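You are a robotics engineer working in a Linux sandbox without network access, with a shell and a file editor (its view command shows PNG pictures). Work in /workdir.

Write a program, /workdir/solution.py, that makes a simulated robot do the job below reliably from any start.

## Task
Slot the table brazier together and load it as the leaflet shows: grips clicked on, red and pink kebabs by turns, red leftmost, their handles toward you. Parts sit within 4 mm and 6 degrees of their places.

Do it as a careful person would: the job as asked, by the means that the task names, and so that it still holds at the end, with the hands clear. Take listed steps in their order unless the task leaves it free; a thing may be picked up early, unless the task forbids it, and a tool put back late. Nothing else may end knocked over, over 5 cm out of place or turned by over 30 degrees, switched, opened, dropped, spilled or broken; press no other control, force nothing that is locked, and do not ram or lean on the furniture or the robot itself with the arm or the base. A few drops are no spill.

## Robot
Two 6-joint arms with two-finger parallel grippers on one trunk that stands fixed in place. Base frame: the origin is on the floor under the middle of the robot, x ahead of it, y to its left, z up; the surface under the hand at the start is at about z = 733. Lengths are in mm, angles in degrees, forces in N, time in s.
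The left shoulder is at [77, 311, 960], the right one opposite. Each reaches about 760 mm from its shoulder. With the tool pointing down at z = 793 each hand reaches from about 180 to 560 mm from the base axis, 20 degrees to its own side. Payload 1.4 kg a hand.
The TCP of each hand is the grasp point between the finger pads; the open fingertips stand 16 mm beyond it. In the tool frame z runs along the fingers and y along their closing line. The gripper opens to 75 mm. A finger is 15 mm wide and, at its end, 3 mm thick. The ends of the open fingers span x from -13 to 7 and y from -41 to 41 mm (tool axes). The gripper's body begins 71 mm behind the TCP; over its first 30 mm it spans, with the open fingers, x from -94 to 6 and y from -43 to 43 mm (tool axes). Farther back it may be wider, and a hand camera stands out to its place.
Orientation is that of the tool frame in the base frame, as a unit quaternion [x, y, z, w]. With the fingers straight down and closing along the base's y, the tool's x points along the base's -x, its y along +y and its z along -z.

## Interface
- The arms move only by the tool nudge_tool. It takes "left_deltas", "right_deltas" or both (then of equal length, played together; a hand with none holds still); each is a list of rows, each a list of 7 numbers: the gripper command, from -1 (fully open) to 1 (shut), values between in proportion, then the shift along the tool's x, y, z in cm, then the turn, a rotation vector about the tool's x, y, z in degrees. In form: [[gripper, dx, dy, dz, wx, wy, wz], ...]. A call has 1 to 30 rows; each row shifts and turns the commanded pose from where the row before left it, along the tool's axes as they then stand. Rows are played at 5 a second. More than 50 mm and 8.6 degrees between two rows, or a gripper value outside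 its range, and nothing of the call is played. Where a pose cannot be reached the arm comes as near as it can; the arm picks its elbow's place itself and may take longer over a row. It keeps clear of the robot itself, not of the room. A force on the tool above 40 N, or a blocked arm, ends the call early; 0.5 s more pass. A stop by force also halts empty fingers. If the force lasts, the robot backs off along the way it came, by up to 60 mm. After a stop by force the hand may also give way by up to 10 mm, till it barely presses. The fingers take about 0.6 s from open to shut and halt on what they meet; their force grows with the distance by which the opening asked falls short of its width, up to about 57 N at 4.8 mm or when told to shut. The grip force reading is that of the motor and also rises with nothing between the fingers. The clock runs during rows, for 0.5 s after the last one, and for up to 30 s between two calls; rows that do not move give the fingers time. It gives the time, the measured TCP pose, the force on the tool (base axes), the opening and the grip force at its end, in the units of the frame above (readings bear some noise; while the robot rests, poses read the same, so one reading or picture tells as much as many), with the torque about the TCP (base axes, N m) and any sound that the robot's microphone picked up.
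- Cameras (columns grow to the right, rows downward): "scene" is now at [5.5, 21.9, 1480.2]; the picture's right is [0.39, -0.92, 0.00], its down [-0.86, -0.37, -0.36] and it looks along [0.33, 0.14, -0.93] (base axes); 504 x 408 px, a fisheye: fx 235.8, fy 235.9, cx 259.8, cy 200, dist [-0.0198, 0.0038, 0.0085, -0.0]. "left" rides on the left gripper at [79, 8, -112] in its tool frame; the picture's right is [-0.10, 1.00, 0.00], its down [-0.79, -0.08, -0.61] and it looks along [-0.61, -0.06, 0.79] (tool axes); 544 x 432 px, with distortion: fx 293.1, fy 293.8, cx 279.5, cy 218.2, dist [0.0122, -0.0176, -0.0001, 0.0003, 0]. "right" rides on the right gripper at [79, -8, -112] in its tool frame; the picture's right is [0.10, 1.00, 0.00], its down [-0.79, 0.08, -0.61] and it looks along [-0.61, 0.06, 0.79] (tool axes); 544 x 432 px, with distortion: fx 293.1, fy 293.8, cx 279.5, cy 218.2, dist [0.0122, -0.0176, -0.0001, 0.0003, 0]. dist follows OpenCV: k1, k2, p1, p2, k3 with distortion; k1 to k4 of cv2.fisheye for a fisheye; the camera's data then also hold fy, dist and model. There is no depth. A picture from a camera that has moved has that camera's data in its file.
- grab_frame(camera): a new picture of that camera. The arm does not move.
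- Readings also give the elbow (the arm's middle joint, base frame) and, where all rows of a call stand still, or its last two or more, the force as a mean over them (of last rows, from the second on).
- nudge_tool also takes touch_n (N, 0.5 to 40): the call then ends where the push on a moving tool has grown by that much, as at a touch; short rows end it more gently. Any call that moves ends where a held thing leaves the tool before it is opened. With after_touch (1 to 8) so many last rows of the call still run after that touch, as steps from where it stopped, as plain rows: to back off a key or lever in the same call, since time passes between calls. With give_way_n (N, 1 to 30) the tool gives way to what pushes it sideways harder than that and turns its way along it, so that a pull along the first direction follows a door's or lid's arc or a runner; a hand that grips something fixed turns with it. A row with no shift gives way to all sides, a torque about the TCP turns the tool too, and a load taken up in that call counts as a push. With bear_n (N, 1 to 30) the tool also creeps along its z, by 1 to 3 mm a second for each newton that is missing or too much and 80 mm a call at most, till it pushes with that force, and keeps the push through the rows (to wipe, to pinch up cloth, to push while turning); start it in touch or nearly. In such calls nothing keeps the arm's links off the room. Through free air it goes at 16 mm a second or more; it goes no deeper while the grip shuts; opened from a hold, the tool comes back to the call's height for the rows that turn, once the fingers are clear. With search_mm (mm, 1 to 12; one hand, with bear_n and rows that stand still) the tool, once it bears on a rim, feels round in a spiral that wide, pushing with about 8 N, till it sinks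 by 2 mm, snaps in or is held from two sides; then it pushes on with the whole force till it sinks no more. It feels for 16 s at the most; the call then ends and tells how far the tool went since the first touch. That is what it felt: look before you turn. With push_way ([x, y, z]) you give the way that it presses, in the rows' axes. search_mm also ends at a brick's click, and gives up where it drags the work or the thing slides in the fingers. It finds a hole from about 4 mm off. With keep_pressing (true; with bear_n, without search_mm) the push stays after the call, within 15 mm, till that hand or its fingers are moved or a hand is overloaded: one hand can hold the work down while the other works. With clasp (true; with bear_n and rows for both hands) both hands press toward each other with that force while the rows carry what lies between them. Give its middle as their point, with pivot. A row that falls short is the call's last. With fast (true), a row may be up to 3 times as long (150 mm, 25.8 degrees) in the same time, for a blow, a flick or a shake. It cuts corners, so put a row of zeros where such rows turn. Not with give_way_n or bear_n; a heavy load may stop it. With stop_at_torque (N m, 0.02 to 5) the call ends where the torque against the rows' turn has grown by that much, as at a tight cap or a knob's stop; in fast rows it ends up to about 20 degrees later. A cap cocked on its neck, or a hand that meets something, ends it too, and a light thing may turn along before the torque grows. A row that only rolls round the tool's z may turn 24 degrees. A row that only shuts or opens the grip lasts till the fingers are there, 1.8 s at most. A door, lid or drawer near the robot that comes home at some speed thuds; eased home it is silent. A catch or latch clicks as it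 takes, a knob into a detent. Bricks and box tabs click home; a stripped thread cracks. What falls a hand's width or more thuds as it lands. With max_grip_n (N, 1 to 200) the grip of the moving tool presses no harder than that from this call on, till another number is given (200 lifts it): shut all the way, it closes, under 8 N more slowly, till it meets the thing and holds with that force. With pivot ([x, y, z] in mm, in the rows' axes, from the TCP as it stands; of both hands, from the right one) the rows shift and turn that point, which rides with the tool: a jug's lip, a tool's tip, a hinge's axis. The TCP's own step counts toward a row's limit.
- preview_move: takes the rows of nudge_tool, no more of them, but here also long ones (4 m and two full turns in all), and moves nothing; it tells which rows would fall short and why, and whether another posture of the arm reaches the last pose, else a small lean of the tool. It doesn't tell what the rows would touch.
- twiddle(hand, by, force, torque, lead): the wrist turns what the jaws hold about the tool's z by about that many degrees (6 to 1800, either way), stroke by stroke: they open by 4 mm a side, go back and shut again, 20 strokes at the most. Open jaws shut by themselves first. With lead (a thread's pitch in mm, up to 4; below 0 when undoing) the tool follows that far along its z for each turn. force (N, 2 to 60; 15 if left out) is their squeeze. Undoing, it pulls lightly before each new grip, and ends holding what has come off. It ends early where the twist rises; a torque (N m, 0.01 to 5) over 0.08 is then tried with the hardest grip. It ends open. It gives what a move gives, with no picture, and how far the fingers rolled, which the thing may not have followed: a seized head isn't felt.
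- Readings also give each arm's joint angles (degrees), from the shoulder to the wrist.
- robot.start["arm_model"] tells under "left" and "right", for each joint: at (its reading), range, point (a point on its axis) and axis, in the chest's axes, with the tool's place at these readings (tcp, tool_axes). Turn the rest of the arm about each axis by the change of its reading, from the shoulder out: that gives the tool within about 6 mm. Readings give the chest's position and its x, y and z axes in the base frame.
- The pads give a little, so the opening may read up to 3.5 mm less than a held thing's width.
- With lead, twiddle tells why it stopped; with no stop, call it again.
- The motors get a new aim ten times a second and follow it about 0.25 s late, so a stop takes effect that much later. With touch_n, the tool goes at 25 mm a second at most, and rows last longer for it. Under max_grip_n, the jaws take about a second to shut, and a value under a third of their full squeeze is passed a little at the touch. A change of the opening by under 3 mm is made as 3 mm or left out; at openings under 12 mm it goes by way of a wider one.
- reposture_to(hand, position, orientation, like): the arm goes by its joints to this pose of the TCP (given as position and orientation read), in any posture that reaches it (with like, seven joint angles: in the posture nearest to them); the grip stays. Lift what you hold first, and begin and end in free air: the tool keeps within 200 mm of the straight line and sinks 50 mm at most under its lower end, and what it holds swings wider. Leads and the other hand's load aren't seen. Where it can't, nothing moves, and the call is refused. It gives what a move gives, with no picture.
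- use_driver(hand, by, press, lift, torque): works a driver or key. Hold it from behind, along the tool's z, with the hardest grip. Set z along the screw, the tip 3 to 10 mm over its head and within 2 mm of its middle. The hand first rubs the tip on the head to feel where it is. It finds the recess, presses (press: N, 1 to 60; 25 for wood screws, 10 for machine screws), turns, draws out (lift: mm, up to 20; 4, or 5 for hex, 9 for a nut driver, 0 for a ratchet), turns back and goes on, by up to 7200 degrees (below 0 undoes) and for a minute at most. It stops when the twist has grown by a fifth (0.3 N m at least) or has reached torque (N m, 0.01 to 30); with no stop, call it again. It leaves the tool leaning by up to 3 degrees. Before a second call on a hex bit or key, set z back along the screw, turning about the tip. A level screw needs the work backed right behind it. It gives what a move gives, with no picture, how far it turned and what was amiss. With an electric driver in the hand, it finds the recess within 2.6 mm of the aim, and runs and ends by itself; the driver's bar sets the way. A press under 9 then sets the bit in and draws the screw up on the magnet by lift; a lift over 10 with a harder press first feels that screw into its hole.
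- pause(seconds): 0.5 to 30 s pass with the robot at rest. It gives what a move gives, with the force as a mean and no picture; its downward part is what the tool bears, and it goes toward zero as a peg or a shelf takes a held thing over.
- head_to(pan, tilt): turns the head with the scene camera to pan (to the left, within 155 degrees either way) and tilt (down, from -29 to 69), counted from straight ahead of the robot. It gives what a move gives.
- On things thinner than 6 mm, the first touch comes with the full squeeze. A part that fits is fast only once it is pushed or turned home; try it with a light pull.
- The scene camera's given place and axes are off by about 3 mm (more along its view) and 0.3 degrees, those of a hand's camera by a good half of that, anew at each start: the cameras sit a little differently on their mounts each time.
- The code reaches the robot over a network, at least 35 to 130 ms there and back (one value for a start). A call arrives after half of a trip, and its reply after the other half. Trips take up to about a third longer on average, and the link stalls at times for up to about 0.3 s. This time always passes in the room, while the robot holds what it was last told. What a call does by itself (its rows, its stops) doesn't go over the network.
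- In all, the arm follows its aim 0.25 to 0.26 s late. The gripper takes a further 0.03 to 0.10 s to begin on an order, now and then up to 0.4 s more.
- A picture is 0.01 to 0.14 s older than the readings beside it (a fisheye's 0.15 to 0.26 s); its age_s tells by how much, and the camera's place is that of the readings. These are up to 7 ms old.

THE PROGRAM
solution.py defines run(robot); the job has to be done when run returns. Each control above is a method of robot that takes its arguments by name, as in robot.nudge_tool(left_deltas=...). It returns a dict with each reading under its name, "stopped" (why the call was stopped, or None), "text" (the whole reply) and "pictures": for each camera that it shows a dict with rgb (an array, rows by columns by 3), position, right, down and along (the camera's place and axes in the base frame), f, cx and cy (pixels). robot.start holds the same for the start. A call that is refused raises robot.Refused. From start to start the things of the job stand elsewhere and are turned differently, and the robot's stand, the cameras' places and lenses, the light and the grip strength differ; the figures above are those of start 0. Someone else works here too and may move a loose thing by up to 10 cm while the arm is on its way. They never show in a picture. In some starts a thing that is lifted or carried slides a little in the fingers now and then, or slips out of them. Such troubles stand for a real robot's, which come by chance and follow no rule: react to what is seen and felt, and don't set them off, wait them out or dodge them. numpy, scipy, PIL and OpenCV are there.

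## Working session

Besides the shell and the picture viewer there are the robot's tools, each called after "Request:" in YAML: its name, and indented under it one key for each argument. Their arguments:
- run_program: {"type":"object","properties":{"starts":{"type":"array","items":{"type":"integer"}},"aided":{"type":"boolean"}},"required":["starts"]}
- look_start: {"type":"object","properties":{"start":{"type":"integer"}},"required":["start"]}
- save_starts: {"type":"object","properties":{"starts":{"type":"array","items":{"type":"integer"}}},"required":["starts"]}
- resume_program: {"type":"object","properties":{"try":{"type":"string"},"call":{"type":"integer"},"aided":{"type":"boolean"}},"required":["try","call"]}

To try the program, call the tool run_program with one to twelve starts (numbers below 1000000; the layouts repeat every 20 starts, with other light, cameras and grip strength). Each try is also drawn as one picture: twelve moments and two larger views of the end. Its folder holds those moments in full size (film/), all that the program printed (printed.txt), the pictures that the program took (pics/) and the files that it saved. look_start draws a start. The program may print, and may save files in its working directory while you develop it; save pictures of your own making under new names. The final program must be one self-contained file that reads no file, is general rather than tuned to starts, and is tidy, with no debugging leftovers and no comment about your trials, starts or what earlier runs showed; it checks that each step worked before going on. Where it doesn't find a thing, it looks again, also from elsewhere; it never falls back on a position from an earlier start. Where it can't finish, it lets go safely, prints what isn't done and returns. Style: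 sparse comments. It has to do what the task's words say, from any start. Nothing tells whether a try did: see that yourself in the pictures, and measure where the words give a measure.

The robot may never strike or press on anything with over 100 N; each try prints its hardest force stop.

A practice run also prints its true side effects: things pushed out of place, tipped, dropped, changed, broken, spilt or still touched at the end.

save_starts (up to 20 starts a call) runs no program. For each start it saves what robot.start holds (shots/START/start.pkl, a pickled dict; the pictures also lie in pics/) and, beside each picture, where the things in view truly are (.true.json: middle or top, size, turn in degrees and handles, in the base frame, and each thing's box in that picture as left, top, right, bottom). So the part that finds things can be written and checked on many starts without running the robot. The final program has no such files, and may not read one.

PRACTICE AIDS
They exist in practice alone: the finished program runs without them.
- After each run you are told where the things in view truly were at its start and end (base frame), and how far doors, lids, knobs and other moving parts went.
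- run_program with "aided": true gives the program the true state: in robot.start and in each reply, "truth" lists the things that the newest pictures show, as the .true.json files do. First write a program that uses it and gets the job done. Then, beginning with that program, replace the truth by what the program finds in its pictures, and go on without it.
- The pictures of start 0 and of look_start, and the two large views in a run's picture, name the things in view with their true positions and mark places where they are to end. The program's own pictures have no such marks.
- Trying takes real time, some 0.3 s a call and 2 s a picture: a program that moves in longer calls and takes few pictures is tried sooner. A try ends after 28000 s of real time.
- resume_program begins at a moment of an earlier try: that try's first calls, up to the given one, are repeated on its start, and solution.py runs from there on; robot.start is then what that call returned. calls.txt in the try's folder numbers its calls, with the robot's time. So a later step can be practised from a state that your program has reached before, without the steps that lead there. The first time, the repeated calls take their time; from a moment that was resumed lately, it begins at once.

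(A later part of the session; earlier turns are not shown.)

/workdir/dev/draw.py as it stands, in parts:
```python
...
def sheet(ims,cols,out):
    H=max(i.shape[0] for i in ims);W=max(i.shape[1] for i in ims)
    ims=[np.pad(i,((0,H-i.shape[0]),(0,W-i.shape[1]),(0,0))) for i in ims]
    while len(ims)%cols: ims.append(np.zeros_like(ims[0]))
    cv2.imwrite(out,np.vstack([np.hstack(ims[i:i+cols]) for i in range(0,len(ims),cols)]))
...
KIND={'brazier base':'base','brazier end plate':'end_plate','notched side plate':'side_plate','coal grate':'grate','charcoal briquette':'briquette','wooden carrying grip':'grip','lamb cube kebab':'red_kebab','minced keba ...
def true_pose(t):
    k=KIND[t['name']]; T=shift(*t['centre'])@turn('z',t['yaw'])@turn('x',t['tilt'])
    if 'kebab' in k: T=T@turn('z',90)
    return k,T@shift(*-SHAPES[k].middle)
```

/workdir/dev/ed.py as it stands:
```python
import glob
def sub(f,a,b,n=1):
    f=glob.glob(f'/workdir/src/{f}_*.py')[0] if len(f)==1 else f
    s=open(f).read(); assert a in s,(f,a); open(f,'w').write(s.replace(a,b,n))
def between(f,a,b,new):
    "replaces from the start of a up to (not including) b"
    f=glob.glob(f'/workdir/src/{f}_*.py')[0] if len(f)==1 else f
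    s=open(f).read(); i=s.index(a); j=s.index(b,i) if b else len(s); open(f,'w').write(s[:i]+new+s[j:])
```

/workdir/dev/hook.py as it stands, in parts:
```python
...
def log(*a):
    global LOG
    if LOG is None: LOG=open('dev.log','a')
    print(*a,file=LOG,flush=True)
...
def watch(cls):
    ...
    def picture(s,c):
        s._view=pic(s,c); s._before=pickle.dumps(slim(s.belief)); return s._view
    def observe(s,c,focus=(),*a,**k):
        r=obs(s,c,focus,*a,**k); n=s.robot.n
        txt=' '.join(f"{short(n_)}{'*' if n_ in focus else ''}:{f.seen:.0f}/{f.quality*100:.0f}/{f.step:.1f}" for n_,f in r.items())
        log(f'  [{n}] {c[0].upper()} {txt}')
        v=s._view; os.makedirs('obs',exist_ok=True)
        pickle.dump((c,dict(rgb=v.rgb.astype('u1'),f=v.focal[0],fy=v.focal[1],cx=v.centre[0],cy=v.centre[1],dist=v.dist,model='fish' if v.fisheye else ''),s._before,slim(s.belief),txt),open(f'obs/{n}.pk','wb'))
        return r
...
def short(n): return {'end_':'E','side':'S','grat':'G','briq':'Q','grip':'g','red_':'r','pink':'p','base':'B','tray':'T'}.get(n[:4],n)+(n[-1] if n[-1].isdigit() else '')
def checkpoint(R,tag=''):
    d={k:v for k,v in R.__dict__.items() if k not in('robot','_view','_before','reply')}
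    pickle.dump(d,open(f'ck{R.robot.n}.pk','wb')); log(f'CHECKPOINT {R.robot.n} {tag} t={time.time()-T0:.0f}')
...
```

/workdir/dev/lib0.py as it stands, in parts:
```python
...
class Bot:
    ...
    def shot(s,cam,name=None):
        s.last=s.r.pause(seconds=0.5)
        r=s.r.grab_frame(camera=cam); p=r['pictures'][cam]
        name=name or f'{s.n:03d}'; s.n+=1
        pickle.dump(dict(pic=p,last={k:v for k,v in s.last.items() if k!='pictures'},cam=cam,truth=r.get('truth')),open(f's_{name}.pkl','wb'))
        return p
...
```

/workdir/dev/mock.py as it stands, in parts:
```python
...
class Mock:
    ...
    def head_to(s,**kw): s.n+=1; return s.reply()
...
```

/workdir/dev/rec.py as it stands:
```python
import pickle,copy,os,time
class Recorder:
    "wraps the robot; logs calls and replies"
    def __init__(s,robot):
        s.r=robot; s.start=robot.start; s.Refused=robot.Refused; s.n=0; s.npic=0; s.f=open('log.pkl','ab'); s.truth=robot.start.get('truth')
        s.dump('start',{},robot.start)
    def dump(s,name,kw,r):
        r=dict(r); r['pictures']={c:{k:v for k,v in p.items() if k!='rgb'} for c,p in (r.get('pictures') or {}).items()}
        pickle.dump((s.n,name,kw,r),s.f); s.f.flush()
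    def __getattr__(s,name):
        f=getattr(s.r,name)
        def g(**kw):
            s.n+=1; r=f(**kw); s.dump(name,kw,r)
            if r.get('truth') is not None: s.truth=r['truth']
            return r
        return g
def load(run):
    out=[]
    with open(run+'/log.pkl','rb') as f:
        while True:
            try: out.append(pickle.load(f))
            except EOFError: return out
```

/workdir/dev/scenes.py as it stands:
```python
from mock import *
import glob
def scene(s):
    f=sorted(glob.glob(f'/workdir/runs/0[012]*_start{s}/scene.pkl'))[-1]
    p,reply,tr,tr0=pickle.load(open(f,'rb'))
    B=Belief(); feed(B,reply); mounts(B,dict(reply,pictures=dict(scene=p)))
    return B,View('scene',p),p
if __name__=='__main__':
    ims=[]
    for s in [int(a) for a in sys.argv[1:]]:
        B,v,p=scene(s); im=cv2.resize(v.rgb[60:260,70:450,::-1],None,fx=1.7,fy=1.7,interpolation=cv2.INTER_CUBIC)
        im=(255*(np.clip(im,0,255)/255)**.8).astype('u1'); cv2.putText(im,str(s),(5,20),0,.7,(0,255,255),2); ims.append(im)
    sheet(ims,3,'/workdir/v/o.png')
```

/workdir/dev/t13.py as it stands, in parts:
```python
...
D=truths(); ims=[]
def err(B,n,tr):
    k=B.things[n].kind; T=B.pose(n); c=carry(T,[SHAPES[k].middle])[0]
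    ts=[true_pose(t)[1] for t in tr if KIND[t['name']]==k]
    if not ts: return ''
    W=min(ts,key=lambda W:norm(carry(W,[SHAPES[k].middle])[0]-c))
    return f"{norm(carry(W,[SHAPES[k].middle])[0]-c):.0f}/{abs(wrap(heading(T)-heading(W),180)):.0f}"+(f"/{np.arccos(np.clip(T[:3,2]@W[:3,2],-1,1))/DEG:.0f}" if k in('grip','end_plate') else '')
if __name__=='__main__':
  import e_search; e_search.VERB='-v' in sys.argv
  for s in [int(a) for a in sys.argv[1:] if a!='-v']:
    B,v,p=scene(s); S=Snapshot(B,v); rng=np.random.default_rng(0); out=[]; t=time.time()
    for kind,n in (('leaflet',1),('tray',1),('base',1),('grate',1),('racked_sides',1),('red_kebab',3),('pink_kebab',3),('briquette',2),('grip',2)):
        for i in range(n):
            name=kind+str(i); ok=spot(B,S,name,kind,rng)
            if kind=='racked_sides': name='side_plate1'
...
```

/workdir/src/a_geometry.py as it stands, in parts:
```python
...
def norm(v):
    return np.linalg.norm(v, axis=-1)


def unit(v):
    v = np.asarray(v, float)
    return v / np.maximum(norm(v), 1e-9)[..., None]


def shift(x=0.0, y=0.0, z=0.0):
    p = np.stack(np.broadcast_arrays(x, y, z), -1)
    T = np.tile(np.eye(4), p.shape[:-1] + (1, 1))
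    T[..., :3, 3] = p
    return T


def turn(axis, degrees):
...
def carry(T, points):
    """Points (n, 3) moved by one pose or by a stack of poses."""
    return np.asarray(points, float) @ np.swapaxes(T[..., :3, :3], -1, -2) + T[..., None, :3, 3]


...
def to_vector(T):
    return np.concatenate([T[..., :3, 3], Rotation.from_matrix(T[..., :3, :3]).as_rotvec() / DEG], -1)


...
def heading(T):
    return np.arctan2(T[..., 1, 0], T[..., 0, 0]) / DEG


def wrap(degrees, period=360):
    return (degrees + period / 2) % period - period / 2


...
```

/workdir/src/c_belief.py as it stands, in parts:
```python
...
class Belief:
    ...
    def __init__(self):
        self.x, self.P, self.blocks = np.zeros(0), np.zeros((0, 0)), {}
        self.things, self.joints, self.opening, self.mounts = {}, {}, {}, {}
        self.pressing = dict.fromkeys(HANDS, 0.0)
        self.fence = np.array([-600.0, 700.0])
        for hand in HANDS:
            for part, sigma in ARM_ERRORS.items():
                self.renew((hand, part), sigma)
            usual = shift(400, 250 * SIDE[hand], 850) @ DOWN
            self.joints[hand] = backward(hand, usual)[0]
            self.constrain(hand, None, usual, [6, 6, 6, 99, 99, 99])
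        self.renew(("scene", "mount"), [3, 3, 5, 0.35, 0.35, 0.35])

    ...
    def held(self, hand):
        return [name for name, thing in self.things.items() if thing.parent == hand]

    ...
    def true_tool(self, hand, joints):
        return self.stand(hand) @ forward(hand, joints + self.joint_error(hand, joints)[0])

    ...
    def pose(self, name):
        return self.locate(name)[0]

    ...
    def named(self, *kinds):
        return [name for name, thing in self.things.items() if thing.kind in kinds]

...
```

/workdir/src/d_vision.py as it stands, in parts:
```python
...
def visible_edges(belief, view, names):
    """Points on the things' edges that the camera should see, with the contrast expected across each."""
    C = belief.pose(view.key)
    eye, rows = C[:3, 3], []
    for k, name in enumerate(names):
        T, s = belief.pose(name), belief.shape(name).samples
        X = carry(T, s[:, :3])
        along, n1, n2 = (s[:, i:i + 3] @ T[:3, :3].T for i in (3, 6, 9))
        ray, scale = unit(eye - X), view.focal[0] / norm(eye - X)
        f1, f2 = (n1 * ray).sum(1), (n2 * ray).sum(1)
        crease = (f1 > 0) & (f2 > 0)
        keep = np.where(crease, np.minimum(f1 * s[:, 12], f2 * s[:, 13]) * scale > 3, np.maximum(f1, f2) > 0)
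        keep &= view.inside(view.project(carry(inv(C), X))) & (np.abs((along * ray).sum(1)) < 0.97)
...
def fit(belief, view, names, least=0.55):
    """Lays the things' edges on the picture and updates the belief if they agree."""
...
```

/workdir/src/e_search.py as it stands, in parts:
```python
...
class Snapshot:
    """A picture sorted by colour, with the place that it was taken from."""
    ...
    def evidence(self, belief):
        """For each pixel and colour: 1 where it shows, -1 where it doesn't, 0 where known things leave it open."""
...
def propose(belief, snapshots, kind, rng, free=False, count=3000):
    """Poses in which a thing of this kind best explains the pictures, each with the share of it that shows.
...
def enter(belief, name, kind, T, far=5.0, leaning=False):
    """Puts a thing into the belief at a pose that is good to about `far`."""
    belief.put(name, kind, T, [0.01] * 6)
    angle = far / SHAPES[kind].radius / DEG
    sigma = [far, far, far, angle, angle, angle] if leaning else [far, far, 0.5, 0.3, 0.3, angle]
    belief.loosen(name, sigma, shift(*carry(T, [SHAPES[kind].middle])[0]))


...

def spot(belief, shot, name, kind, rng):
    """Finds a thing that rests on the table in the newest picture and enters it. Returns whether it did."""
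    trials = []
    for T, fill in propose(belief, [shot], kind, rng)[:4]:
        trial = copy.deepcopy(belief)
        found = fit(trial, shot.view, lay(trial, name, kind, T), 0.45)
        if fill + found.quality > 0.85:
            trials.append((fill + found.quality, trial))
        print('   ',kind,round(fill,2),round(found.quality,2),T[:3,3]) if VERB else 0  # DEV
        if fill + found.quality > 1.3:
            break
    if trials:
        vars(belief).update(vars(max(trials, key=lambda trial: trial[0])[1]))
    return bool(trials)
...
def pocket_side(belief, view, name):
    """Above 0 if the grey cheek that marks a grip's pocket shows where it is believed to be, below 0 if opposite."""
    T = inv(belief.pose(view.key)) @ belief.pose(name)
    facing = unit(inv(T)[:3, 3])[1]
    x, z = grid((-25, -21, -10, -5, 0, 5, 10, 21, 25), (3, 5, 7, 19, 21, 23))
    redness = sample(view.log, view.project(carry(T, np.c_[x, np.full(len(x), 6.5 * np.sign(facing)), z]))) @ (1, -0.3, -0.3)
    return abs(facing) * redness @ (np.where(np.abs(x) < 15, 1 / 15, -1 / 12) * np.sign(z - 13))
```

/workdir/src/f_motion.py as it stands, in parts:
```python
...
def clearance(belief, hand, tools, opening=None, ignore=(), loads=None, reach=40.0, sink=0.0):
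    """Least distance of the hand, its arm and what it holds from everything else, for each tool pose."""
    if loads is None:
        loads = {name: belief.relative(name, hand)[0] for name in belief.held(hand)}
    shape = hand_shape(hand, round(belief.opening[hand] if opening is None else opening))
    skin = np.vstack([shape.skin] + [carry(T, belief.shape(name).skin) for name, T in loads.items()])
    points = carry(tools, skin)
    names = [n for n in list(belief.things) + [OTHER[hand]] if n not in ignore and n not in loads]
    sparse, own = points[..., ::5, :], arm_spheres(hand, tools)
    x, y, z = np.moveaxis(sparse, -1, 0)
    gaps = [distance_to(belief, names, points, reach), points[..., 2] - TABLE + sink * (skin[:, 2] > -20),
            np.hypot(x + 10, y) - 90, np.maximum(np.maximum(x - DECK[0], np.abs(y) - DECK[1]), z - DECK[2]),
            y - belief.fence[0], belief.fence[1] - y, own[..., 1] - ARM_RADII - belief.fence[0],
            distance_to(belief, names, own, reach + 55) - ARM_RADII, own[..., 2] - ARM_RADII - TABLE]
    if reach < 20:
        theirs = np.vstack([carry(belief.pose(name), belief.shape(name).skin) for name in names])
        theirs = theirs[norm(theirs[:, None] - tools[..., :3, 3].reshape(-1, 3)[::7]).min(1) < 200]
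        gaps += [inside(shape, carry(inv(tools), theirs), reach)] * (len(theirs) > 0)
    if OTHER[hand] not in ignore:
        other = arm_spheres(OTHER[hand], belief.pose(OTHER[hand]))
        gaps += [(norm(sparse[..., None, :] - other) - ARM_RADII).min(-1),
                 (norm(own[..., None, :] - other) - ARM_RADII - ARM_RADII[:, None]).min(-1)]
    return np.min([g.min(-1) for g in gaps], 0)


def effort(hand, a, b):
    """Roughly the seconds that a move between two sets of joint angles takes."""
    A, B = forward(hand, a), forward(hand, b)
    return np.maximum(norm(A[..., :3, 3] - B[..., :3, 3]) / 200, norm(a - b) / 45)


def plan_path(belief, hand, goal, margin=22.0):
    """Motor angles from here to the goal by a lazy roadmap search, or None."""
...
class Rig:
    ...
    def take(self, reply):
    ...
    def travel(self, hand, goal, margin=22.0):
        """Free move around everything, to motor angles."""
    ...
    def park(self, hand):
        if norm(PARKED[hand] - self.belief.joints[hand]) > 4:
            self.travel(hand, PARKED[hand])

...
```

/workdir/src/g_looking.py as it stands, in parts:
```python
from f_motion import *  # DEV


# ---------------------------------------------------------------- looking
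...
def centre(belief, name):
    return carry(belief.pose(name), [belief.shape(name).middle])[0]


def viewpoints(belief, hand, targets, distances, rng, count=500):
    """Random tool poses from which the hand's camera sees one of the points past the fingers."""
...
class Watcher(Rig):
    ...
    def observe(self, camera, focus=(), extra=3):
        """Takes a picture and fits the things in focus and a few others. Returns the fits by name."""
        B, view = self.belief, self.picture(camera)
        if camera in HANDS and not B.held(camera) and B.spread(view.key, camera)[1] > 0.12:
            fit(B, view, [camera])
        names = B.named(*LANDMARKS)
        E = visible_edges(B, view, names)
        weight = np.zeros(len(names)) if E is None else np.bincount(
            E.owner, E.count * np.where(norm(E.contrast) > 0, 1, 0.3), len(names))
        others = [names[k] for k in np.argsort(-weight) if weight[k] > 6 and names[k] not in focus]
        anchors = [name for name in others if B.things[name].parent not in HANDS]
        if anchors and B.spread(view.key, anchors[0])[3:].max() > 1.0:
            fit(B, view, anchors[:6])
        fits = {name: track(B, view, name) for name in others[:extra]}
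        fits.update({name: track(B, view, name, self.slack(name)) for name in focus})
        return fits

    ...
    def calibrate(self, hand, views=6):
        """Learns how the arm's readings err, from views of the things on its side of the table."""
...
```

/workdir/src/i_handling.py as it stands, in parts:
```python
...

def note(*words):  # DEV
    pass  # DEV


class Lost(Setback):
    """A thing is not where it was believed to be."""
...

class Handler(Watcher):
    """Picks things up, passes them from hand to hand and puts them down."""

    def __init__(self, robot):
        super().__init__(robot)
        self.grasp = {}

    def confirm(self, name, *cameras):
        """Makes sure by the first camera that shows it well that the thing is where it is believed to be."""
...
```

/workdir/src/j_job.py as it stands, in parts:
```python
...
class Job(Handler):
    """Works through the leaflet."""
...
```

```bash
cd /workdir; python3 - <<'EOF'
import sys; sys.path.insert(0,'dev')
from ed import *
sub('c',"        self.fence = np.array([-600.0, 700.0])\n","        self.fence, self.floor = np.array([-600.0, 800.0]), TABLE\n")
sub('f',"points[..., 2] - TABLE + sink","points[..., 2] - belief.floor + sink")
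sub('g',"""        B, view = self.belief, self.picture(camera)
""","""        self.view = self.picture(camera)
        B, view = self.belief, self.view
""")
open('src/g_looking.py','a').write('''

COUNTS = dict(leaflet=1, tray=1, base=1, grate=1, rack=1, side_plate=2, red_kebab=3, pink_kebab=3, briquette=2, grip=2,
              end_plate=2)
KINDS = {kind + (str(k + 1) if count > 1 else ""): kind for kind, count in COUNTS.items() for k in range(count)}
TALLEST = TABLE + 132


class Finder(Watcher):
    """Finds the things that the belief lacks."""

    def __init__(self, robot):
        super().__init__(robot)
        self.calibrated, self.inspected = False, set()

    def missing(self):
        return [name for name in KINDS if name not in self.belief.things]

    def forget(self, name):
        del self.belief.things[name]
        self.inspected.discard(name)

    def overview(self, pan=0):
        self.take(self.robot.head_to(pan=pan, tilt=58))
        self.observe("scene")
        return Snapshot(self.belief, self.view)

    def glance(self, target, shots, distances=(250, 350)):
        """Adds a picture of a place by a free hand, from a side that the earlier ones were not taken from."""
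        B, options = self.belief, []
        seen = unit(np.array([shot.pose[:3, 3] for shot in shots]) - target)
        for hand in [hand for hand in HANDS if not B.held(hand) and target[1] * SIDE[hand] > -150]:
            joints = viewpoints(B, hand, target, distances, self.rng)[:120]
            if len(joints):
                tools = B.true_tool(hand, joints)
                ways = unit(carry(tools, [CAMERA_PLACE[hand]])[:, 0] - target)
                novelty = np.minimum(np.arccos((ways @ seen.T).max(1)) / DEG, 30) - 30 * np.maximum(0.7 - ways[:, 2], 0)
                costs = 2 * effort(hand, B.joints[hand], joints) - novelty - target[1] * SIDE[hand] / 10
                clear = clearance(B, hand, tools, ignore=[OTHER[hand]]) > 30
                options += [(cost, hand, j) for cost, j in zip(costs[clear], joints[clear])]
        for _, hand, joints in sorted(options, key=lambda option: option[0])[:5]:
            if not B.held(OTHER[hand]):
                self.park(OTHER[hand])
            if plan_path(B, hand, joints) is not None:
                self.travel(hand, joints)
                self.observe(hand, extra=4)
                shots.append(Snapshot(B, self.view))
                return True
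        return False

    def spot_all(self, shot):
        for name in self.missing():
            if name in self.missing() and KINDS[name] != "end_plate":
                spot(self.belief, shot, name, "racked_sides" if name == "rack" else KINDS[name], self.rng)

    def find_end_plates(self, overview):
        """These may stand, lie or lean, also on one another; it takes several views to tell."""
        B, shots = self.belief, [overview]
        names = [name for name in self.missing() if KINDS[name] == "end_plate"]
        for views in range(4):
            for name in names * (1 + (views == 3)):
                B.things.pop(name, None)
                for T, fill in propose(B, shots, "end_plate", self.rng, views > 0)[:1]:
                    enter(B, name, "end_plate", T, 3, True)
                    note("plate", views, name, to_vector(T), round(fill, 2))  # DEV
            found = [name for name in names if name in B.things]
            if views < 3 and found:
                target = np.mean([centre(B, name) for name in found[:1 + (views < 2)]], 0)
                for name in found:
                    self.forget(name)
                self.glance(target, shots)
        self.shots = shots  # DEV

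    def inspect(self, name, overview):
        """Settles from near whether a grip stands or lies, and which side its pocket is on."""
        B, shots, pocket = self.belief, [overview], 0.0
        for _ in range(3):
            target = centre(B, name)
            self.forget(name)
            if not self.glance(target, shots, (190, 250)) or not spot(B, shots[::-1], name, "grip", self.rng):
                return
            pocket = pocket_side(B, self.view, name)
            standing = B.pose(name)[2, 2] > 0.5
            note("pocket", name, standing, round(pocket, 3))  # DEV
            if standing or abs(pocket) > 0.05:
                break
        if pocket < 0 and not standing:
            enter(B, name, "grip", B.pose(name) @ shift(z=26) @ turn("y", 180), 1.5)
            fit(B, self.view, [name])
        self.inspected.add(name)

    def search(self):
        """Finds all that is missing: by the head's camera, then by those of the hands."""
        B = self.belief
        B.floor = TALLEST
        for pan in (0, 25, -25, 0):
            if pan == 0 or set(map(KINDS.get, self.missing())) - {"end_plate"}:
                overview = self.overview(pan)
                self.spot_all(overview)
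            elif pan > 0:
                break
        if "tray" in B.things and "rack" in B.things and not self.calibrated:
            B.fence = np.array([B.pose("tray")[1, 3] - 380, B.pose("rack")[1, 3] + 450])
        for hand in HANDS * (not self.calibrated):
            self.calibrate(hand)
        self.calibrated = True
        if "end_plate" in map(KINDS.get, self.missing()):
            self.find_end_plates(overview)
        B.floor = TABLE
        for name in set(B.named("grip")) - self.inspected:
            self.inspect(name, overview)
''')
sub('g',"from f_motion import *  # DEV\n","from f_motion import *  # DEV\ndef note(*words): pass  # DEV\n")
sub('i',"def note(*words):  # DEV\n    pass  # DEV\n\n\n","")
sub('i',"class Handler(Watcher)","class Handler(Finder)")
sub('e','def spot(belief, shot, name, kind, rng):\n    """Finds a thing that rests on the table in the newest picture','def spot(belief, shots, name, kind, rng):\n    """Finds a thing that rests on the table in pictures, the first of them just taken,')
sub('e',"propose(belief, [shot], kind, rng)[:4]","propose(belief, shots, kind, rng)[:4]")
sub('e',"fit(trial, shot.view,","fit(trial, shots[0].view,")
sub('g',"spot(self.belief, shot, name","spot(self.belief, [shot], name")
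sub('dev/t13.py',"spot(B,S,","spot(B,[S],")
sub('d',"""    C = belief.pose(view.key)
    eye, rows = C[:3, 3], []
""","""    if not names:
        return None
    C = belief.pose(view.key)
    eye, rows = C[:3, 3], []
""")
sub('dev/hook.py',"('robot','_view','_before','reply')","('robot','_view','_before','reply','view','shots')")
open('dev/hook.py','a').write('''
def err(B,n,tr):
    k=B.things[n].kind; T=B.pose(n); c=carry(T,[SHAPES[k].middle])[0]
    ts=[true_pose(t)[1] for t in tr if KIND.get(t['name'])==k]
    if not ts: return ''
    W=min(ts,key=lambda W:norm(carry(W,[SHAPES[k].middle])[0]-c))
    return f"{norm(carry(W,[SHAPES[k].middle])[0]-c):.0f}/{abs(wrap(heading(T)-heading(W),180)):.0f}"+(f"/{np.arccos(np.clip(T[:3,2]@W[:3,2],-1,1))/DEG:.0f}" if k in('grip','end_plate') else '')
def errs(B,tr): return ' '.join(f'{short(n)}:{err(B,n,tr)}' for n in B.things if err(B,n,tr))
def notes():
    for m in ('g_looking','i_handling','j_job'): __import__(m).note=lambda *a:log('   ',*a)
''')
EOF
cat > solution.py <<'EOF'
import sys; sys.path[:0]=['/workdir/src','/workdir/dev']
import traceback
from j_job import *
from hook import *
notes(); watch(Watcher)
def run(robot):
    R=Job(Recorder(robot)); B=R.belief; tr=robot.start['truth']
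    try:
        B.floor=TALLEST
        for h in HANDS: R.park(h)
        R.search(); log('ERR',errs(B,tr),R.missing())
        checkpoint(R,'found'); pickle.dump(R.shots,open('shots.pk','wb'))
    except Exception: log(traceback.format_exc())
EOF
cat > dev/t16.py <<'EOF'
from scenes import *
from j_job import *
notes(); import hook; hook.LOG=sys.stdout
B,v,p=scene(2); M=Mock(2); M.grab_frame=lambda camera:dict(pictures={camera:p if camera=='scene' else M.start['pictures'][camera]})
R=Job(M); R.belief.floor=TALLEST
for h in HANDS: R.park(h)
R.search(); print(R.missing())
EOF
cd dev; time python3 t16.py
```

```text
    plate 0 end_plate1 [595.8 373.7 754.3  91.5 -44.2 -37.7] 0.9
    plate 0 end_plate2 [681.3  73.6 733.    0.    0.   84.3] 0.38
    plate 1 end_plate1 [ 673.2 -124.9  750.7    3.9    9.  -139.6] 0.58
    plate 1 end_plate2 [526.9 320.2 859.6 143.8 -74.5  -9.1] 0.49
    plate 2 end_plate1 [ 685.2 -154.1  738.7    0.4    9.5 -137.1] 0.37
    plate 2 end_plate2 [527.3 267.2 780.2 -23.8 -24.7 -52.8] 0.41
    plate 3 end_plate1 [ 676.1 -159.9  746.7    4.3   17.4 -132.3] 0.32
    plate 3 end_plate2 [589.6 363.2 754.8  84.9 -60.4 -51.8] 0.23
    plate 3 end_plate1 [ 678.8 -160.4  747.2    8.8    8.2 -131.3] 0.35
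    plate 3 end_plate2 [584.5 362.5 765.3  89.8 -59.9 -51.1] 0.22
['grip1', 'grip2']
real	0m24.835s
user	0m45.467s
sys	0m0.272s
```

Request:
run_program:
  starts: [0,2,6,10,16,17]
  aided: true

```text
start 0: the program ran to its end; ended at 26 s after 11 calls; force stops 0; side effects: none; picture: runs/025_start0/film.png
truly, at the start (base frame, mm): brazier base middle [517.0, 102.0, 747.0], turned -98.0 degrees; brazier end plate middle [729.0, 313.0, 762.0], turned 85.0 degrees; notched side plate middle [440.0, 430.0, 776.0], turned -90.0 degrees; brazier end plate middle [605.0, 430.0, 801.0], turned -90.0 degrees; notched side plate middle [495.0, 430.0, 776.0], turned -90.0 degrees; coal grate middle [313.0, 433.0, 749.0], turned 81.0 degrees; charcoal briquette middle [309.0, 244.0, 749.0], turned 134.0 degrees; charcoal briquette middle [319.0, -65.0, 749.0], turned 107.0 degrees; lamb cube kebab middle [556.0, -162.0, 751.0], turned -100.0 degrees; minced kebab middle [539.0, -255.0, 751.0], turned -100.0 degrees; lamb cube kebab middle [547.0, -208.0, 751.0], turned -100.0 degrees; minced kebab middle [513.0, -393.0, 751.0], turned -100.0 degrees; lamb cube kebab middle [522.0, -347.0, 751.0], turned -100.0 degrees; minced kebab middle [530.0, -301.0, 751.0], turned -100.0 degrees; wooden carrying grip middle [314.0, -158.0, 739.0], turned 44.0 degrees; wooden carrying grip middle [310.0, -246.0, 739.0], turned 115.0 degrees
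truly, at the end (base frame, mm): brazier base middle [517.0, 102.0, 747.0], turned -98.0 degrees; brazier end plate middle [729.0, 313.0, 762.0], turned 85.0 degrees; notched side plate middle [440.0, 430.0, 776.0], turned -90.0 degrees; brazier end plate middle [605.0, 430.0, 801.0], turned -90.0 degrees; notched side plate middle [495.0, 430.0, 776.0], turned -90.0 degrees; coal grate middle [313.0, 433.0, 749.0], turned 81.0 degrees; charcoal briquette middle [309.0, 244.0, 749.0], turned 134.0 degrees; charcoal briquette middle [319.0, -65.0, 749.0], turned 107.0 degrees; lamb cube kebab middle [556.0, -162.0, 751.0], turned -100.0 degrees; minced kebab middle [539.0, -255.0, 751.0], turned -100.0 degrees; lamb cube kebab middle [547.0, -208.0, 751.0], turned -100.0 degrees; minced kebab middle [513.0, -393.0, 751.0], turned -100.0 degrees; lamb cube kebab middle [522.0, -347.0, 751.0], turned -100.0 degrees; minced kebab middle [530.0, -301.0, 751.0], turned -100.0 degrees; wooden carrying grip middle [314.0, -158.0, 739.0], turned 44.0 degrees; wooden carrying grip middle [310.0, -246.0, 739.0], turned 115.0 degrees

start 2: the program ran to its end; ended at 89 s after 41 calls; force stops 0; side effects: none; picture: runs/025_start2/film.png
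truly, at the start (base frame, mm): brazier base middle [454.0, 22.0, 747.0], turned -91.0 degrees; brazier end plate middle [500.0, 330.0, 801.0], turned -90.0 degrees; notched side plate middle [390.0, 330.0, 776.0], turned -90.0 degrees; brazier end plate middle [630.0, 291.0, 750.0], turned 16.0 degrees; notched side plate middle [445.0, 330.0, 776.0], turned -90.0 degrees; coal grate middle [290.0, 341.0, 749.0], turned 95.0 degrees; charcoal briquette middle [255.0, -1.0, 749.0], turned -130.0 degrees; charcoal briquette middle [251.0, -118.0, 749.0], turned 87.0 degrees; lamb cube kebab middle [434.0, -199.0, 751.0], turned -84.0 degrees; minced kebab middle [444.0, -293.0, 751.0], turned -84.0 degrees; lamb cube kebab middle [439.0, -246.0, 751.0], turned -84.0 degrees; minced kebab middle [458.0, -433.0, 751.0], turned -84.0 degrees; lamb cube kebab middle [453.0, -386.0, 751.0], turned -84.0 degrees; minced kebab middle [449.0, -340.0, 751.0], turned -84.0 degrees; wooden carrying grip middle [236.0, -213.0, 739.0], turned -39.0 degrees; wooden carrying grip middle [243.0, -406.0, 746.0], turned -109.0 degrees
truly, at the end (base frame, mm): brazier base middle [454.0, 22.0, 747.0], turned -91.0 degrees; brazier end plate middle [500.0, 330.0, 801.0], turned -90.0 degrees; notched side plate middle [390.0, 330.0, 776.0], turned -90.0 degrees; brazier end plate middle [630.0, 291.0, 750.0], turned 16.0 degrees; notched side plate middle [445.0, 330.0, 776.0], turned -90.0 degrees; coal grate middle [290.0, 341.0, 749.0], turned 95.0 degrees; charcoal briquette middle [255.0, -1.0, 749.0], turned -130.0 degrees; charcoal briquette middle [251.0, -118.0, 749.0], turned 87.0 degrees; lamb cube kebab middle [434.0, -199.0, 751.0], turned -84.0 degrees; minced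 kebab middle [444.0, -293.0, 751.0], turned -84.0 degrees; lamb cube kebab middle [439.0, -246.0, 751.0], turned -84.0 degrees; minced kebab middle [458.0, -433.0, 751.0], turned -84.0 degrees; lamb cube kebab middle [453.0, -386.0, 751.0], turned -84.0 degrees; minced kebab middle [449.0, -340.0, 751.0], turned -84.0 degrees; wooden carrying grip middle [236.0, -213.0, 739.0], turned -39.0 degrees; wooden carrying grip middle [243.0, -406.0, 746.0], turned -109.0 degrees

start 6: the program ran to its end; ended at 103 s after 41 calls; force stops 0; side effects: none; picture: runs/025_start6/film.png
truly, at the start (base frame, mm): brazier base middle [488.0, 82.0, 747.0], turned -91.0 degrees; brazier end plate middle [500.0, 430.0, 801.0], turned -90.0 degrees; notched side plate middle [390.0, 430.0, 776.0], turned -90.0 degrees; brazier end plate middle [601.0, 370.0, 750.0], turned 76.0 degrees; notched side plate middle [445.0, 430.0, 776.0], turned -90.0 degrees; coal grate middle [287.0, 454.0, 749.0], turned -91.0 degrees; charcoal briquette middle [279.0, 224.0, 749.0], turned -100.0 degrees; charcoal briquette middle [249.0, 109.0, 749.0], turned -126.0 degrees; lamb cube kebab middle [448.0, -150.0, 751.0], turned -91.0 degrees; minced kebab middle [447.0, -244.0, 751.0], turned -91.0 degrees; lamb cube kebab middle [448.0, -197.0, 751.0], turned -91.0 degrees; minced kebab middle [445.0, -385.0, 751.0], turned -91.0 degrees; lamb cube kebab middle [445.0, -338.0, 751.0], turned -91.0 degrees; minced kebab middle [446.0, -291.0, 751.0], turned -91.0 degrees; wooden carrying grip middle [291.0, -44.0, 739.0], turned -136.0 degrees; wooden carrying grip middle [217.0, -283.0, 739.0], turned -33.0 degrees
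truly, at the end (base frame, mm): brazier base middle [488.0, 82.0, 747.0], turned -91.0 degrees; brazier end plate middle [500.0, 430.0, 801.0], turned -90.0 degrees; notched side plate middle [390.0, 430.0, 776.0], turned -90.0 degrees; brazier end plate middle [601.0, 370.0, 750.0], turned 76.0 degrees; notched side plate middle [445.0, 430.0, 776.0], turned -90.0 degrees; coal grate middle [287.0, 454.0, 749.0], turned -91.0 degrees; charcoal briquette middle [279.0, 224.0, 749.0], turned -100.0 degrees; charcoal briquette middle [249.0, 109.0, 749.0], turned -126.0 degrees; lamb cube kebab middle [448.0, -150.0, 751.0], turned -91.0 degrees; minced kebab middle [447.0, -244.0, 751.0], turned -91.0 degrees; lamb cube kebab middle [448.0, -197.0, 751.0], turned -91.0 degrees; minced kebab middle [445.0, -385.0, 751.0], turned -91.0 degrees; lamb cube kebab middle [445.0, -338.0, 751.0], turned -91.0 degrees; minced kebab middle [446.0, -291.0, 751.0], turned -91.0 degrees; wooden carrying grip middle [291.0, -44.0, 739.0], turned -136.0 degrees; wooden carrying grip middle [217.0, -283.0, 739.0], turned -33.0 degrees

start 10: the program ran to its end; ended at 92 s after 39 calls; force stops 0; side effects: none; picture: runs/025_start10/film.png
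truly, at the start (base frame, mm): brazier base middle [439.0, 113.0, 747.0], turned -93.0 degrees; brazier end plate middle [500.0, 430.0, 801.0], turned -90.0 degrees; notched side plate middle [390.0, 430.0, 776.0], turned -90.0 degrees; brazier end plate middle [652.0, 435.0, 795.0], turned 22.0 degrees; notched side plate middle [445.0, 430.0, 776.0], turned -90.0 degrees; coal grate middle [259.0, 447.0, 749.0], turned -89.0 degrees; charcoal briquette middle [264.0, 214.0, 749.0], turned -97.0 degrees; charcoal briquette middle [273.0, 75.0, 749.0], turned 124.0 degrees; lamb cube kebab middle [468.0, -134.0, 751.0], turned -96.0 degrees; minced kebab middle [459.0, -227.0, 751.0], turned -96.0 degrees; lamb cube kebab middle [463.0, -180.0, 751.0], turned -96.0 degrees; minced kebab middle [444.0, -367.0, 751.0], turned -96.0 degrees; lamb cube kebab middle [449.0, -321.0, 751.0], turned -96.0 degrees; minced kebab middle [454.0, -274.0, 751.0], turned -96.0 degrees; wooden carrying grip middle [269.0, -36.0, 739.0], turned -177.0 degrees; wooden carrying grip middle [249.0, -221.0, 739.0], turned 25.0 degrees
truly, at the end (base frame, mm): brazier base middle [439.0, 113.0, 747.0], turned -93.0 degrees; brazier end plate middle [500.0, 430.0, 801.0], turned -90.0 degrees; notched side plate middle [390.0, 430.0, 776.0], turned -90.0 degrees; brazier end plate middle [652.0, 435.0, 795.0], turned 22.0 degrees; notched side plate middle [445.0, 430.0, 776.0], turned -90.0 degrees; coal grate middle [259.0, 447.0, 749.0], turned -89.0 degrees; charcoal briquette middle [264.0, 214.0, 749.0], turned -97.0 degrees; charcoal briquette middle [273.0, 75.0, 749.0], turned 124.0 degrees; lamb cube kebab middle [468.0, -134.0, 751.0], turned -96.0 degrees; minced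 kebab middle [459.0, -227.0, 751.0], turned -96.0 degrees; lamb cube kebab middle [463.0, -180.0, 751.0], turned -96.0 degrees; minced kebab middle [444.0, -367.0, 751.0], turned -96.0 degrees; lamb cube kebab middle [449.0, -321.0, 751.0], turned -96.0 degrees; minced kebab middle [454.0, -274.0, 751.0], turned -96.0 degrees; wooden carrying grip middle [269.0, -36.0, 739.0], turned -177.0 degrees; wooden carrying grip middle [249.0, -221.0, 739.0], turned 25.0 degrees

start 16: the program ran to its end; ended at 87 s after 41 calls; force stops 0; side effects: none; picture: runs/025_start16/film.png
truly, at the start (base frame, mm): brazier base middle [531.0, 50.0, 747.0], turned -94.0 degrees; brazier end plate middle [663.0, 389.0, 749.0], turned 91.0 degrees; notched side plate middle [440.0, 380.0, 776.0], turned -90.0 degrees; brazier end plate middle [620.0, 495.0, 759.0], turned -89.0 degrees; notched side plate middle [495.0, 380.0, 776.0], turned -90.0 degrees; coal grate middle [322.0, 345.0, 749.0], turned -86.0 degrees; charcoal briquette middle [305.0, 74.0, 749.0], turned 28.0 degrees; charcoal briquette middle [359.0, -66.0, 749.0], turned -111.0 degrees; lamb cube kebab middle [493.0, -205.0, 751.0], turned -78.0 degrees; minced kebab middle [512.0, -297.0, 751.0], turned -78.0 degrees; lamb cube kebab middle [503.0, -251.0, 751.0], turned -78.0 degrees; minced kebab middle [540.0, -435.0, 751.0], turned -78.0 degrees; lamb cube kebab middle [531.0, -389.0, 751.0], turned -78.0 degrees; minced kebab middle [521.0, -343.0, 751.0], turned -78.0 degrees; wooden carrying grip middle [280.0, -121.0, 746.0], turned -99.0 degrees; wooden carrying grip middle [291.0, -287.0, 746.0], turned -64.0 degrees
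truly, at the end (base frame, mm): brazier base middle [531.0, 50.0, 747.0], turned -94.0 degrees; brazier end plate middle [663.0, 389.0, 749.0], turned 91.0 degrees; notched side plate middle [440.0, 380.0, 776.0], turned -90.0 degrees; brazier end plate middle [620.0, 495.0, 759.0], turned -89.0 degrees; notched side plate middle [495.0, 380.0, 776.0], turned -90.0 degrees; coal grate middle [322.0, 345.0, 749.0], turned -86.0 degrees; charcoal briquette middle [305.0, 74.0, 749.0], turned 28.0 degrees; charcoal briquette middle [359.0, -66.0, 749.0], turned -111.0 degrees; lamb cube kebab middle [493.0, -205.0, 751.0], turned -78.0 degrees; minced kebab middle [512.0, -297.0, 751.0], turned -78.0 degrees; lamb cube kebab middle [503.0, -251.0, 751.0], turned -78.0 degrees; minced kebab middle [540.0, -435.0, 751.0], turned -78.0 degrees; lamb cube kebab middle [531.0, -389.0, 751.0], turned -78.0 degrees; minced kebab middle [521.0, -343.0, 751.0], turned -78.0 degrees; wooden carrying grip middle [280.0, -121.0, 746.0], turned -99.0 degrees; wooden carrying grip middle [291.0, -287.0, 746.0], turned -64.0 degrees

start 17: the program ran to its end; ended at 98 s after 42 calls; force stops 0; side effects: none; picture: runs/025_start17/film.png
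truly, at the start (base frame, mm): brazier base middle [491.0, 90.0, 747.0], turned -86.0 degrees; brazier end plate middle [586.0, 415.0, 768.0], turned 89.0 degrees; notched side plate middle [390.0, 430.0, 776.0], turned -90.0 degrees; brazier end plate middle [666.0, 442.0, 744.0], turned -91.0 degrees; notched side plate middle [445.0, 430.0, 776.0], turned -90.0 degrees; coal grate middle [283.0, 458.0, 749.0], turned 71.0 degrees; charcoal briquette middle [303.0, 169.0, 749.0], turned 125.0 degrees; charcoal briquette middle [253.0, 55.0, 749.0], turned 5.0 degrees; lamb cube kebab middle [447.0, -130.0, 751.0], turned -90.0 degrees; minced kebab middle [447.0, -224.0, 751.0], turned -90.0 degrees; lamb cube kebab middle [447.0, -177.0, 751.0], turned -90.0 degrees; minced kebab middle [448.0, -365.0, 751.0], turned -90.0 degrees; lamb cube kebab middle [448.0, -318.0, 751.0], turned -90.0 degrees; minced kebab middle [448.0, -271.0, 751.0], turned -90.0 degrees; wooden carrying grip middle [240.0, -21.0, 739.0], turned 140.0 degrees; wooden carrying grip middle [241.0, -164.0, 739.0], turned 149.0 degrees
truly, at the end (base frame, mm): brazier base middle [491.0, 90.0, 747.0], turned -86.0 degrees; brazier end plate middle [586.0, 415.0, 768.0], turned 89.0 degrees; notched side plate middle [390.0, 430.0, 776.0], turned -90.0 degrees; brazier end plate middle [666.0, 442.0, 744.0], turned -91.0 degrees; notched side plate middle [445.0, 430.0, 776.0], turned -90.0 degrees; coal grate middle [283.0, 458.0, 749.0], turned 71.0 degrees; charcoal briquette middle [303.0, 169.0, 749.0], turned 125.0 degrees; charcoal briquette middle [253.0, 55.0, 749.0], turned 5.0 degrees; lamb cube kebab middle [447.0, -130.0, 751.0], turned -90.0 degrees; minced kebab middle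 [447.0, -224.0, 751.0], turned -90.0 degrees; lamb cube kebab middle [447.0, -177.0, 751.0], turned -90.0 degrees; minced kebab middle [448.0, -365.0, 751.0], turned -90.0 degrees; lamb cube kebab middle [448.0, -318.0, 751.0], turned -90.0 degrees; minced kebab middle [448.0, -271.0, 751.0], turned -90.0 degrees; wooden carrying grip middle [240.0, -21.0, 739.0], turned 140.0 degrees; wooden carrying grip middle [241.0, -164.0, 739.0], turned 149.0 degrees
```

```bash
cd /workdir; cut -c1-170 runs/025_start0/dev.log; cut -c1-200 runs/025_start2/dev.log; for s in 6 10 16 17; do grep -E "ERR|pocket|plate 3|Error|Setback" runs/025_start$s/dev.log; done
```

```text
  [4] S 
  [6] L G:36/64/0.5 S1:50/81/0.1 S2:48/68/0.4 B:22/94/0.3 T:7/90/0.1
  [8] L G:18/94/1.4 S2:49/78/1.1 B:19/97/1.4 S1:43/62/1.0
  [10] L G:141/67/0.7 B:20/93/1.5 S1:39/63/0.8 r2:18/72/0.9 Q2:12/99/0.6 T:9/94/0.6
Traceback (most recent call last):
  File "solution.py", line 11, in run
    R.search(); log('ERR',errs(B,tr),R.missing())
    ~~~~~~~~^^
  File "/workdir/src/g_looking.py", line 207, in search
    self.calibrate(hand)
    ~~~~~~~~~~~~~~^^^^^^
  File "/workdir/src/g_looking.py", line 100, in calibrate
    if self.aim_camera(hand, targets, names, H, (330, 400) if wary else (230, 340), 80 if wary else 45):
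       ~~~~~~~~~~~~~~~^^^^^^^^^^^^^^^^^^^^^^^^^^^^^^^^^^^^^^^^^^^^^^^^^^^^^^^^^^^^^^^^^^^^^^^^^^^^^^^^^
  File "/workdir/src/g_looking.py", line 87, in aim_camera
    self.travel(hand, joints[k], 0.75 * margin)
    ~~~~~~~~~~~^^^^^^^^^^^^^^^^^^^^^^^^^^^^^^^^
  File "/workdir/src/f_motion.py", line 235, in travel
    raise Setback("the arm fell short")
f_motion.Setback: the arm fell short

  [4] S 
  [6] L B:24/99/0.4 T:14/93/0.3 Q2:16/98/0.2 r1:15/82/0.3 Q1:16/90/0.2 G:4/81/0.1
  [8] L G:64/77/1.4 S1:53/80/1.3 S2:46/82/1.8 B:20/93/1.0 r1:18/63/0.6 Q1:14/95/1.1
  [10] L G:94/90/1.4 S2:44/90/1.1 S1:42/84/0.3 Q2:16/100/1.3 Q1:16/99/0.5 r2:8/86/0.7
  [12] L B:24/95/1.0 Q2:23/91/0.4 T:15/96/0.7 r1:21/86/0.9 r2:17/92/0.4 p2:15/83/1.0
  [14] L G:30/65/0.5 S2:41/87/1.6 S1:36/82/0.7 B:13/95/0.6 T:6/100/0.4
  [16] L G:91/91/0.7 S2:48/90/1.2 S1:46/84/0.8 B:16/95/0.4 Q1:17/94/0.9 Q2:11/96/0.2
  [19] R G:33/78/0.2 B:20/97/0.4 Q2:19/99/0.3 r1:21/79/0.5 Q1:16/98/0.3 T:12/96/0.7
  [21] R G:59/86/0.6 B:26/95/1.3 Q1:14/87/0.7 T:11/97/1.1 r1:16/86/0.3 Q2:11/100/0.3
  [23] R T:20/90/1.2 p3:24/90/1.4 r3:21/73/0.6 r1:17/87/0.4 r2:17/83/0.2 p1:15/86/0.4
  [25] R T:18/100/0.9 r3:24/82/1.0 B:20/100/2.0 p2:24/91/0.3 Q1:22/99/1.5 p1:22/85/0.5
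  [27] R G:70/88/1.0 Q2:20/93/0.7 r3:20/73/1.0 T:14/98/0.8 r1:18/71/0.7 Q1:16/100/0.3
  [29] R T:19/88/0.9 r1:28/80/0.9 r2:27/70/0.7 p1:20/95/0.5 B:16/93/0.8 p2:16/91/0.2
    plate 0 end_plate1 [602.8 369.6 754.3  91.6 -44.  -37.6] 0.89
    plate 0 end_plate2 [665.8  84.7 754.3  82.   65.7  56.1] 0.4
  [32] L B:14/97/1.1
    plate 1 end_plate1 [598.6 360.8 774.5 100.  -31.3  -9.5] 0.56
    plate 1 end_plate2 [646.9  75.4 771.2  87.9  67.2  57. ] 0.42
  [34] L B:23/96/1.8
    plate 2 end_plate1 [592.1 256.3 762.2 -21.5 116.7 123.9] 0.45
    plate 2 end_plate2 [739.8 114.9 773.3  71.3 -12.8  26.1] 0.33
  [36] L G:80/70/0.8 B:18/93/0.7 S1:35/88/1.0 Q1:14/98/0.6
    plate 3 end_plate1 [596.4 360.4 753.7  94.  -11.6  -7. ] 0.54
    plate 3 end_plate2 [726.8 109.6 779.   80.5  -6.   35.4] 0.29
    plate 3 end_plate1 [596.3 362.4 759.8  95.  -24.3 -10.1] 0.52
    plate 3 end_plate2 [744.1 108.6 765.5  66.1 -11.3  22.1] 0.27
  [39] R T:18/89/1.5 r1:23/76/1.7 r2:21/77/0.8 p3:17/85/1.8
    pocket grip2 True -0.02
  [41] R G:52/71/0.8 Q2:21/87/1.2 T:14/97/0.5 Q1:18/98/0.3
    pocket grip1 False -0.128
ERR B:4/0 G:4/0 S1:4/0 S2:4/0 r1:5/0 r2:5/0 r3:6/0 p1:5/0 p2:4/0 p3:5/0 Q1:4/0 Q2:4/0 E1:58/38/37 E2:270/4/35 g2:4/0/0 g1:5/0/0 []
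CHECKPOINT 41 found t=86
    plate 3 end_plate1 [601.9 429.9 755.7  89.1 -52.6 -46.7] 0.65
    plate 3 end_plate2 [732.5 190.1 766.5  61.1  -6.   23.5] 0.25
    plate 3 end_plate1 [600.3 436.2 755.1  89.1 -48.4 -44.2] 0.65
    plate 3 end_plate2 [722.8 168.9 764.4  51.4  -3.4  41.5] 0.24
    pocket grip1 False 0.184
ERR B:4/0 G:3/0 S1:4/0 S2:3/0 r1:3/0 r2:3/0 r3:2/0 p1:3/0 p2:3/0 p3:3/0 Q1:4/0 Q2:3/0 E1:63/46/130 E2:287/40/76 g1:4/0/0 ['grip2']
    plate 3 end_plate1 [501.3 433.7 736.9  -2.    0.8 -89.9] 0.82
    plate 3 end_plate2 [656.4 437.7 733.6  -1.9  -0.7  21.8] 0.61
    plate 3 end_plate1 [503.1 435.5 735.7  -1.    0.6 -90.7] 0.81
    plate 3 end_plate2 [654.1 437.9 733.1  -0.2   0.   20.4] 0.62
    pocket grip1 False -0.116
    pocket grip2 False 0.115
ERR B:5/0 G:4/0 S1:5/0 S2:5/0 r1:5/0 r2:5/0 r3:5/0 p1:4/0 p2:4/0 p3:4/0 Q1:4/0 Q2:4/0 E1:8/1/1 E2:4/2/0 g1:3/1/1 g2:4/0/0 []
    plate 3 end_plate1 [598.  395.5 754.8  72.9  79.6  70. ] 0.72
    plate 3 end_plate2 [558.6 490.  749.8  65.3  65.6  66. ] 0.32
    plate 3 end_plate1 [605.6 382.2 762.1  79.4  79.3  70.6] 0.49
    plate 3 end_plate2 [565.1 484.8 748.7  64.3  70.7  72.4] 0.41
    pocket grip2 True 0.002
    pocket grip1 True 0.009
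ERR B:4/0 G:2/0 S1:3/0 S2:3/0 r1:5/0 r2:5/0 r3:6/0 p1:6/0 p2:7/1 p3:7/0 Q1:4/0 Q2:4/1 E1:4/3/4 E2:12/3/177 g2:7/2/0 g1:4/0/0 []
    plate 3 end_plate1 [589.5 449.4 755.   92.   33.6  33.9] 0.81
    plate 3 end_plate2 [740.9 146.5 779.7 -89.8 -18.2 -28.7] 0.2
    plate 3 end_plate1 [589.2 448.  751.9  88.6  33.2  33.9] 0.8
    plate 3 end_plate2 [755.4 253.1 753.1  90.4   3.8   9.4] 0.24
    pocket grip2 False 0.124
    pocket grip1 False -0.131
ERR B:4/0 G:3/0 S1:4/0 S2:4/0 r1:4/0 r2:4/0 r3:4/0 p1:5/0 p2:5/0 p3:4/0 Q1:3/0 Q2:4/0 E1:51/46/47 E2:270/81/99 g2:3/0/0 g1:3/1/1 []
```

```bash
cd /workdir/dev; python3 - <<'EOF'
from rec import load
import numpy as np
L=load('/workdir/runs/025_start0')
n,name,kw,r=L[-1]; print(r['text'][:900])
EOF
tail -8 ../runs/025_start6/dev.log; cat > t17.py <<'EOF'
from mock import *
from j_job import *
import glob
pal=np.array([[0,0,0],[255,80,0],[0,120,255],[0,0,255],[255,150,255],[255,255,255],[0,160,120]])
def load(s):
    run=sorted(glob.glob(f'/workdir/runs/*_start{s}/shots.pk'))[-1][:-9]
    B=pickle.load(open(glob.glob(run+'/ck*.pk')[0],'rb'))['belief']; shots=pickle.load(open(run+'/shots.pk','rb'))
    for n in B.named('end_plate'): del B.things[n]
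    return B,shots
if __name__=='__main__':
    ims=[]
    for s in sys.argv[1:]:
        B,shots=load(s)
        for S in shots[1:]:
            e=S.evidence(B)[...,DARK]; im=(255*(S.view.rgb[...,::-1]/255)**.7)
            ims+=[cv2.resize(x[::-1,::-1].astype('u1'),None,fx=.55,fy=.55) for x in (im,np.dstack([127+127*e]*3))]
    sheet(ims,6,'/workdir/v/o.png')
EOF
python3 t17.py 10 16 17 2
```

```text
clock: 25.6
left_position: [241.3, 282.9, 952.0]
left_orientation: [0.014, 0.973, -0.026, 0.228]
left_wrist_force: [0.4, 0.7, 0.8]
left_torque: [0.0, 0.11, -0.04]
left_grip_width: 75.0
left_gripper_force: 0.0
left_joint angles: [3.2, -36.6, 0.0, 137.0, 53.1, 88.2, 2.0]
left_elbow: [-76.9, 308.0, 1171.8]
left hand out of reach, approached as far as the arm can: row 8 (row 8: the arm would meet the robot's body; short by 7.0 mm and 2.0 degrees)
right_position: [164.3, -394.2, 1003.8]
right_orientation: [0.358, 0.932, -0.025, 0.057]
right_wrist_force: [1.1, -0.2, 0.1]
right_torque: [-0.04, 0.0, -0.02]
right_grip_width: 75.0
right_gripper_force: 0.1
right_joint angles: [-41.7, -25.3, 0.0, 117.9, 80.3, 90.4, 0.3]
right_elbow: [-8.9, -238.0, 1199.0]
left joints allow a turn about the tool's z of: [120.0, -120.0]
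chest position: [0.0, -0.1, 960.1]
chest axes: [[1.0, 0.0, 0.0], [0.0, 1.0, 0.0], 
    plate 3 end_plate2 [732.5 190.1 766.5  61.1  -6.   23.5] 0.25
    plate 3 end_plate1 [600.3 436.2 755.1  89.1 -48.4 -44.2] 0.65
    plate 3 end_plate2 [722.8 168.9 764.4  51.4  -3.4  41.5] 0.24
  [39] R G:60/75/0.7 r1:28/69/2.2 Q2:21/100/1.5 Q1:16/90/0.3
    pocket grip1 False 0.184
  [41] R p2:20/85/1.4 p3:19/88/1.3 r3:20/50/0.6 T:8/100/0.4
ERR B:4/0 G:3/0 S1:4/0 S2:3/0 r1:3/0 r2:3/0 r3:2/0 p1:3/0 p2:3/0 p3:3/0 Q1:4/0 Q2:3/0 E1:63/46/130 E2:287/40/76 g1:4/0/0 ['grip2']
CHECKPOINT 41 found t=90
```

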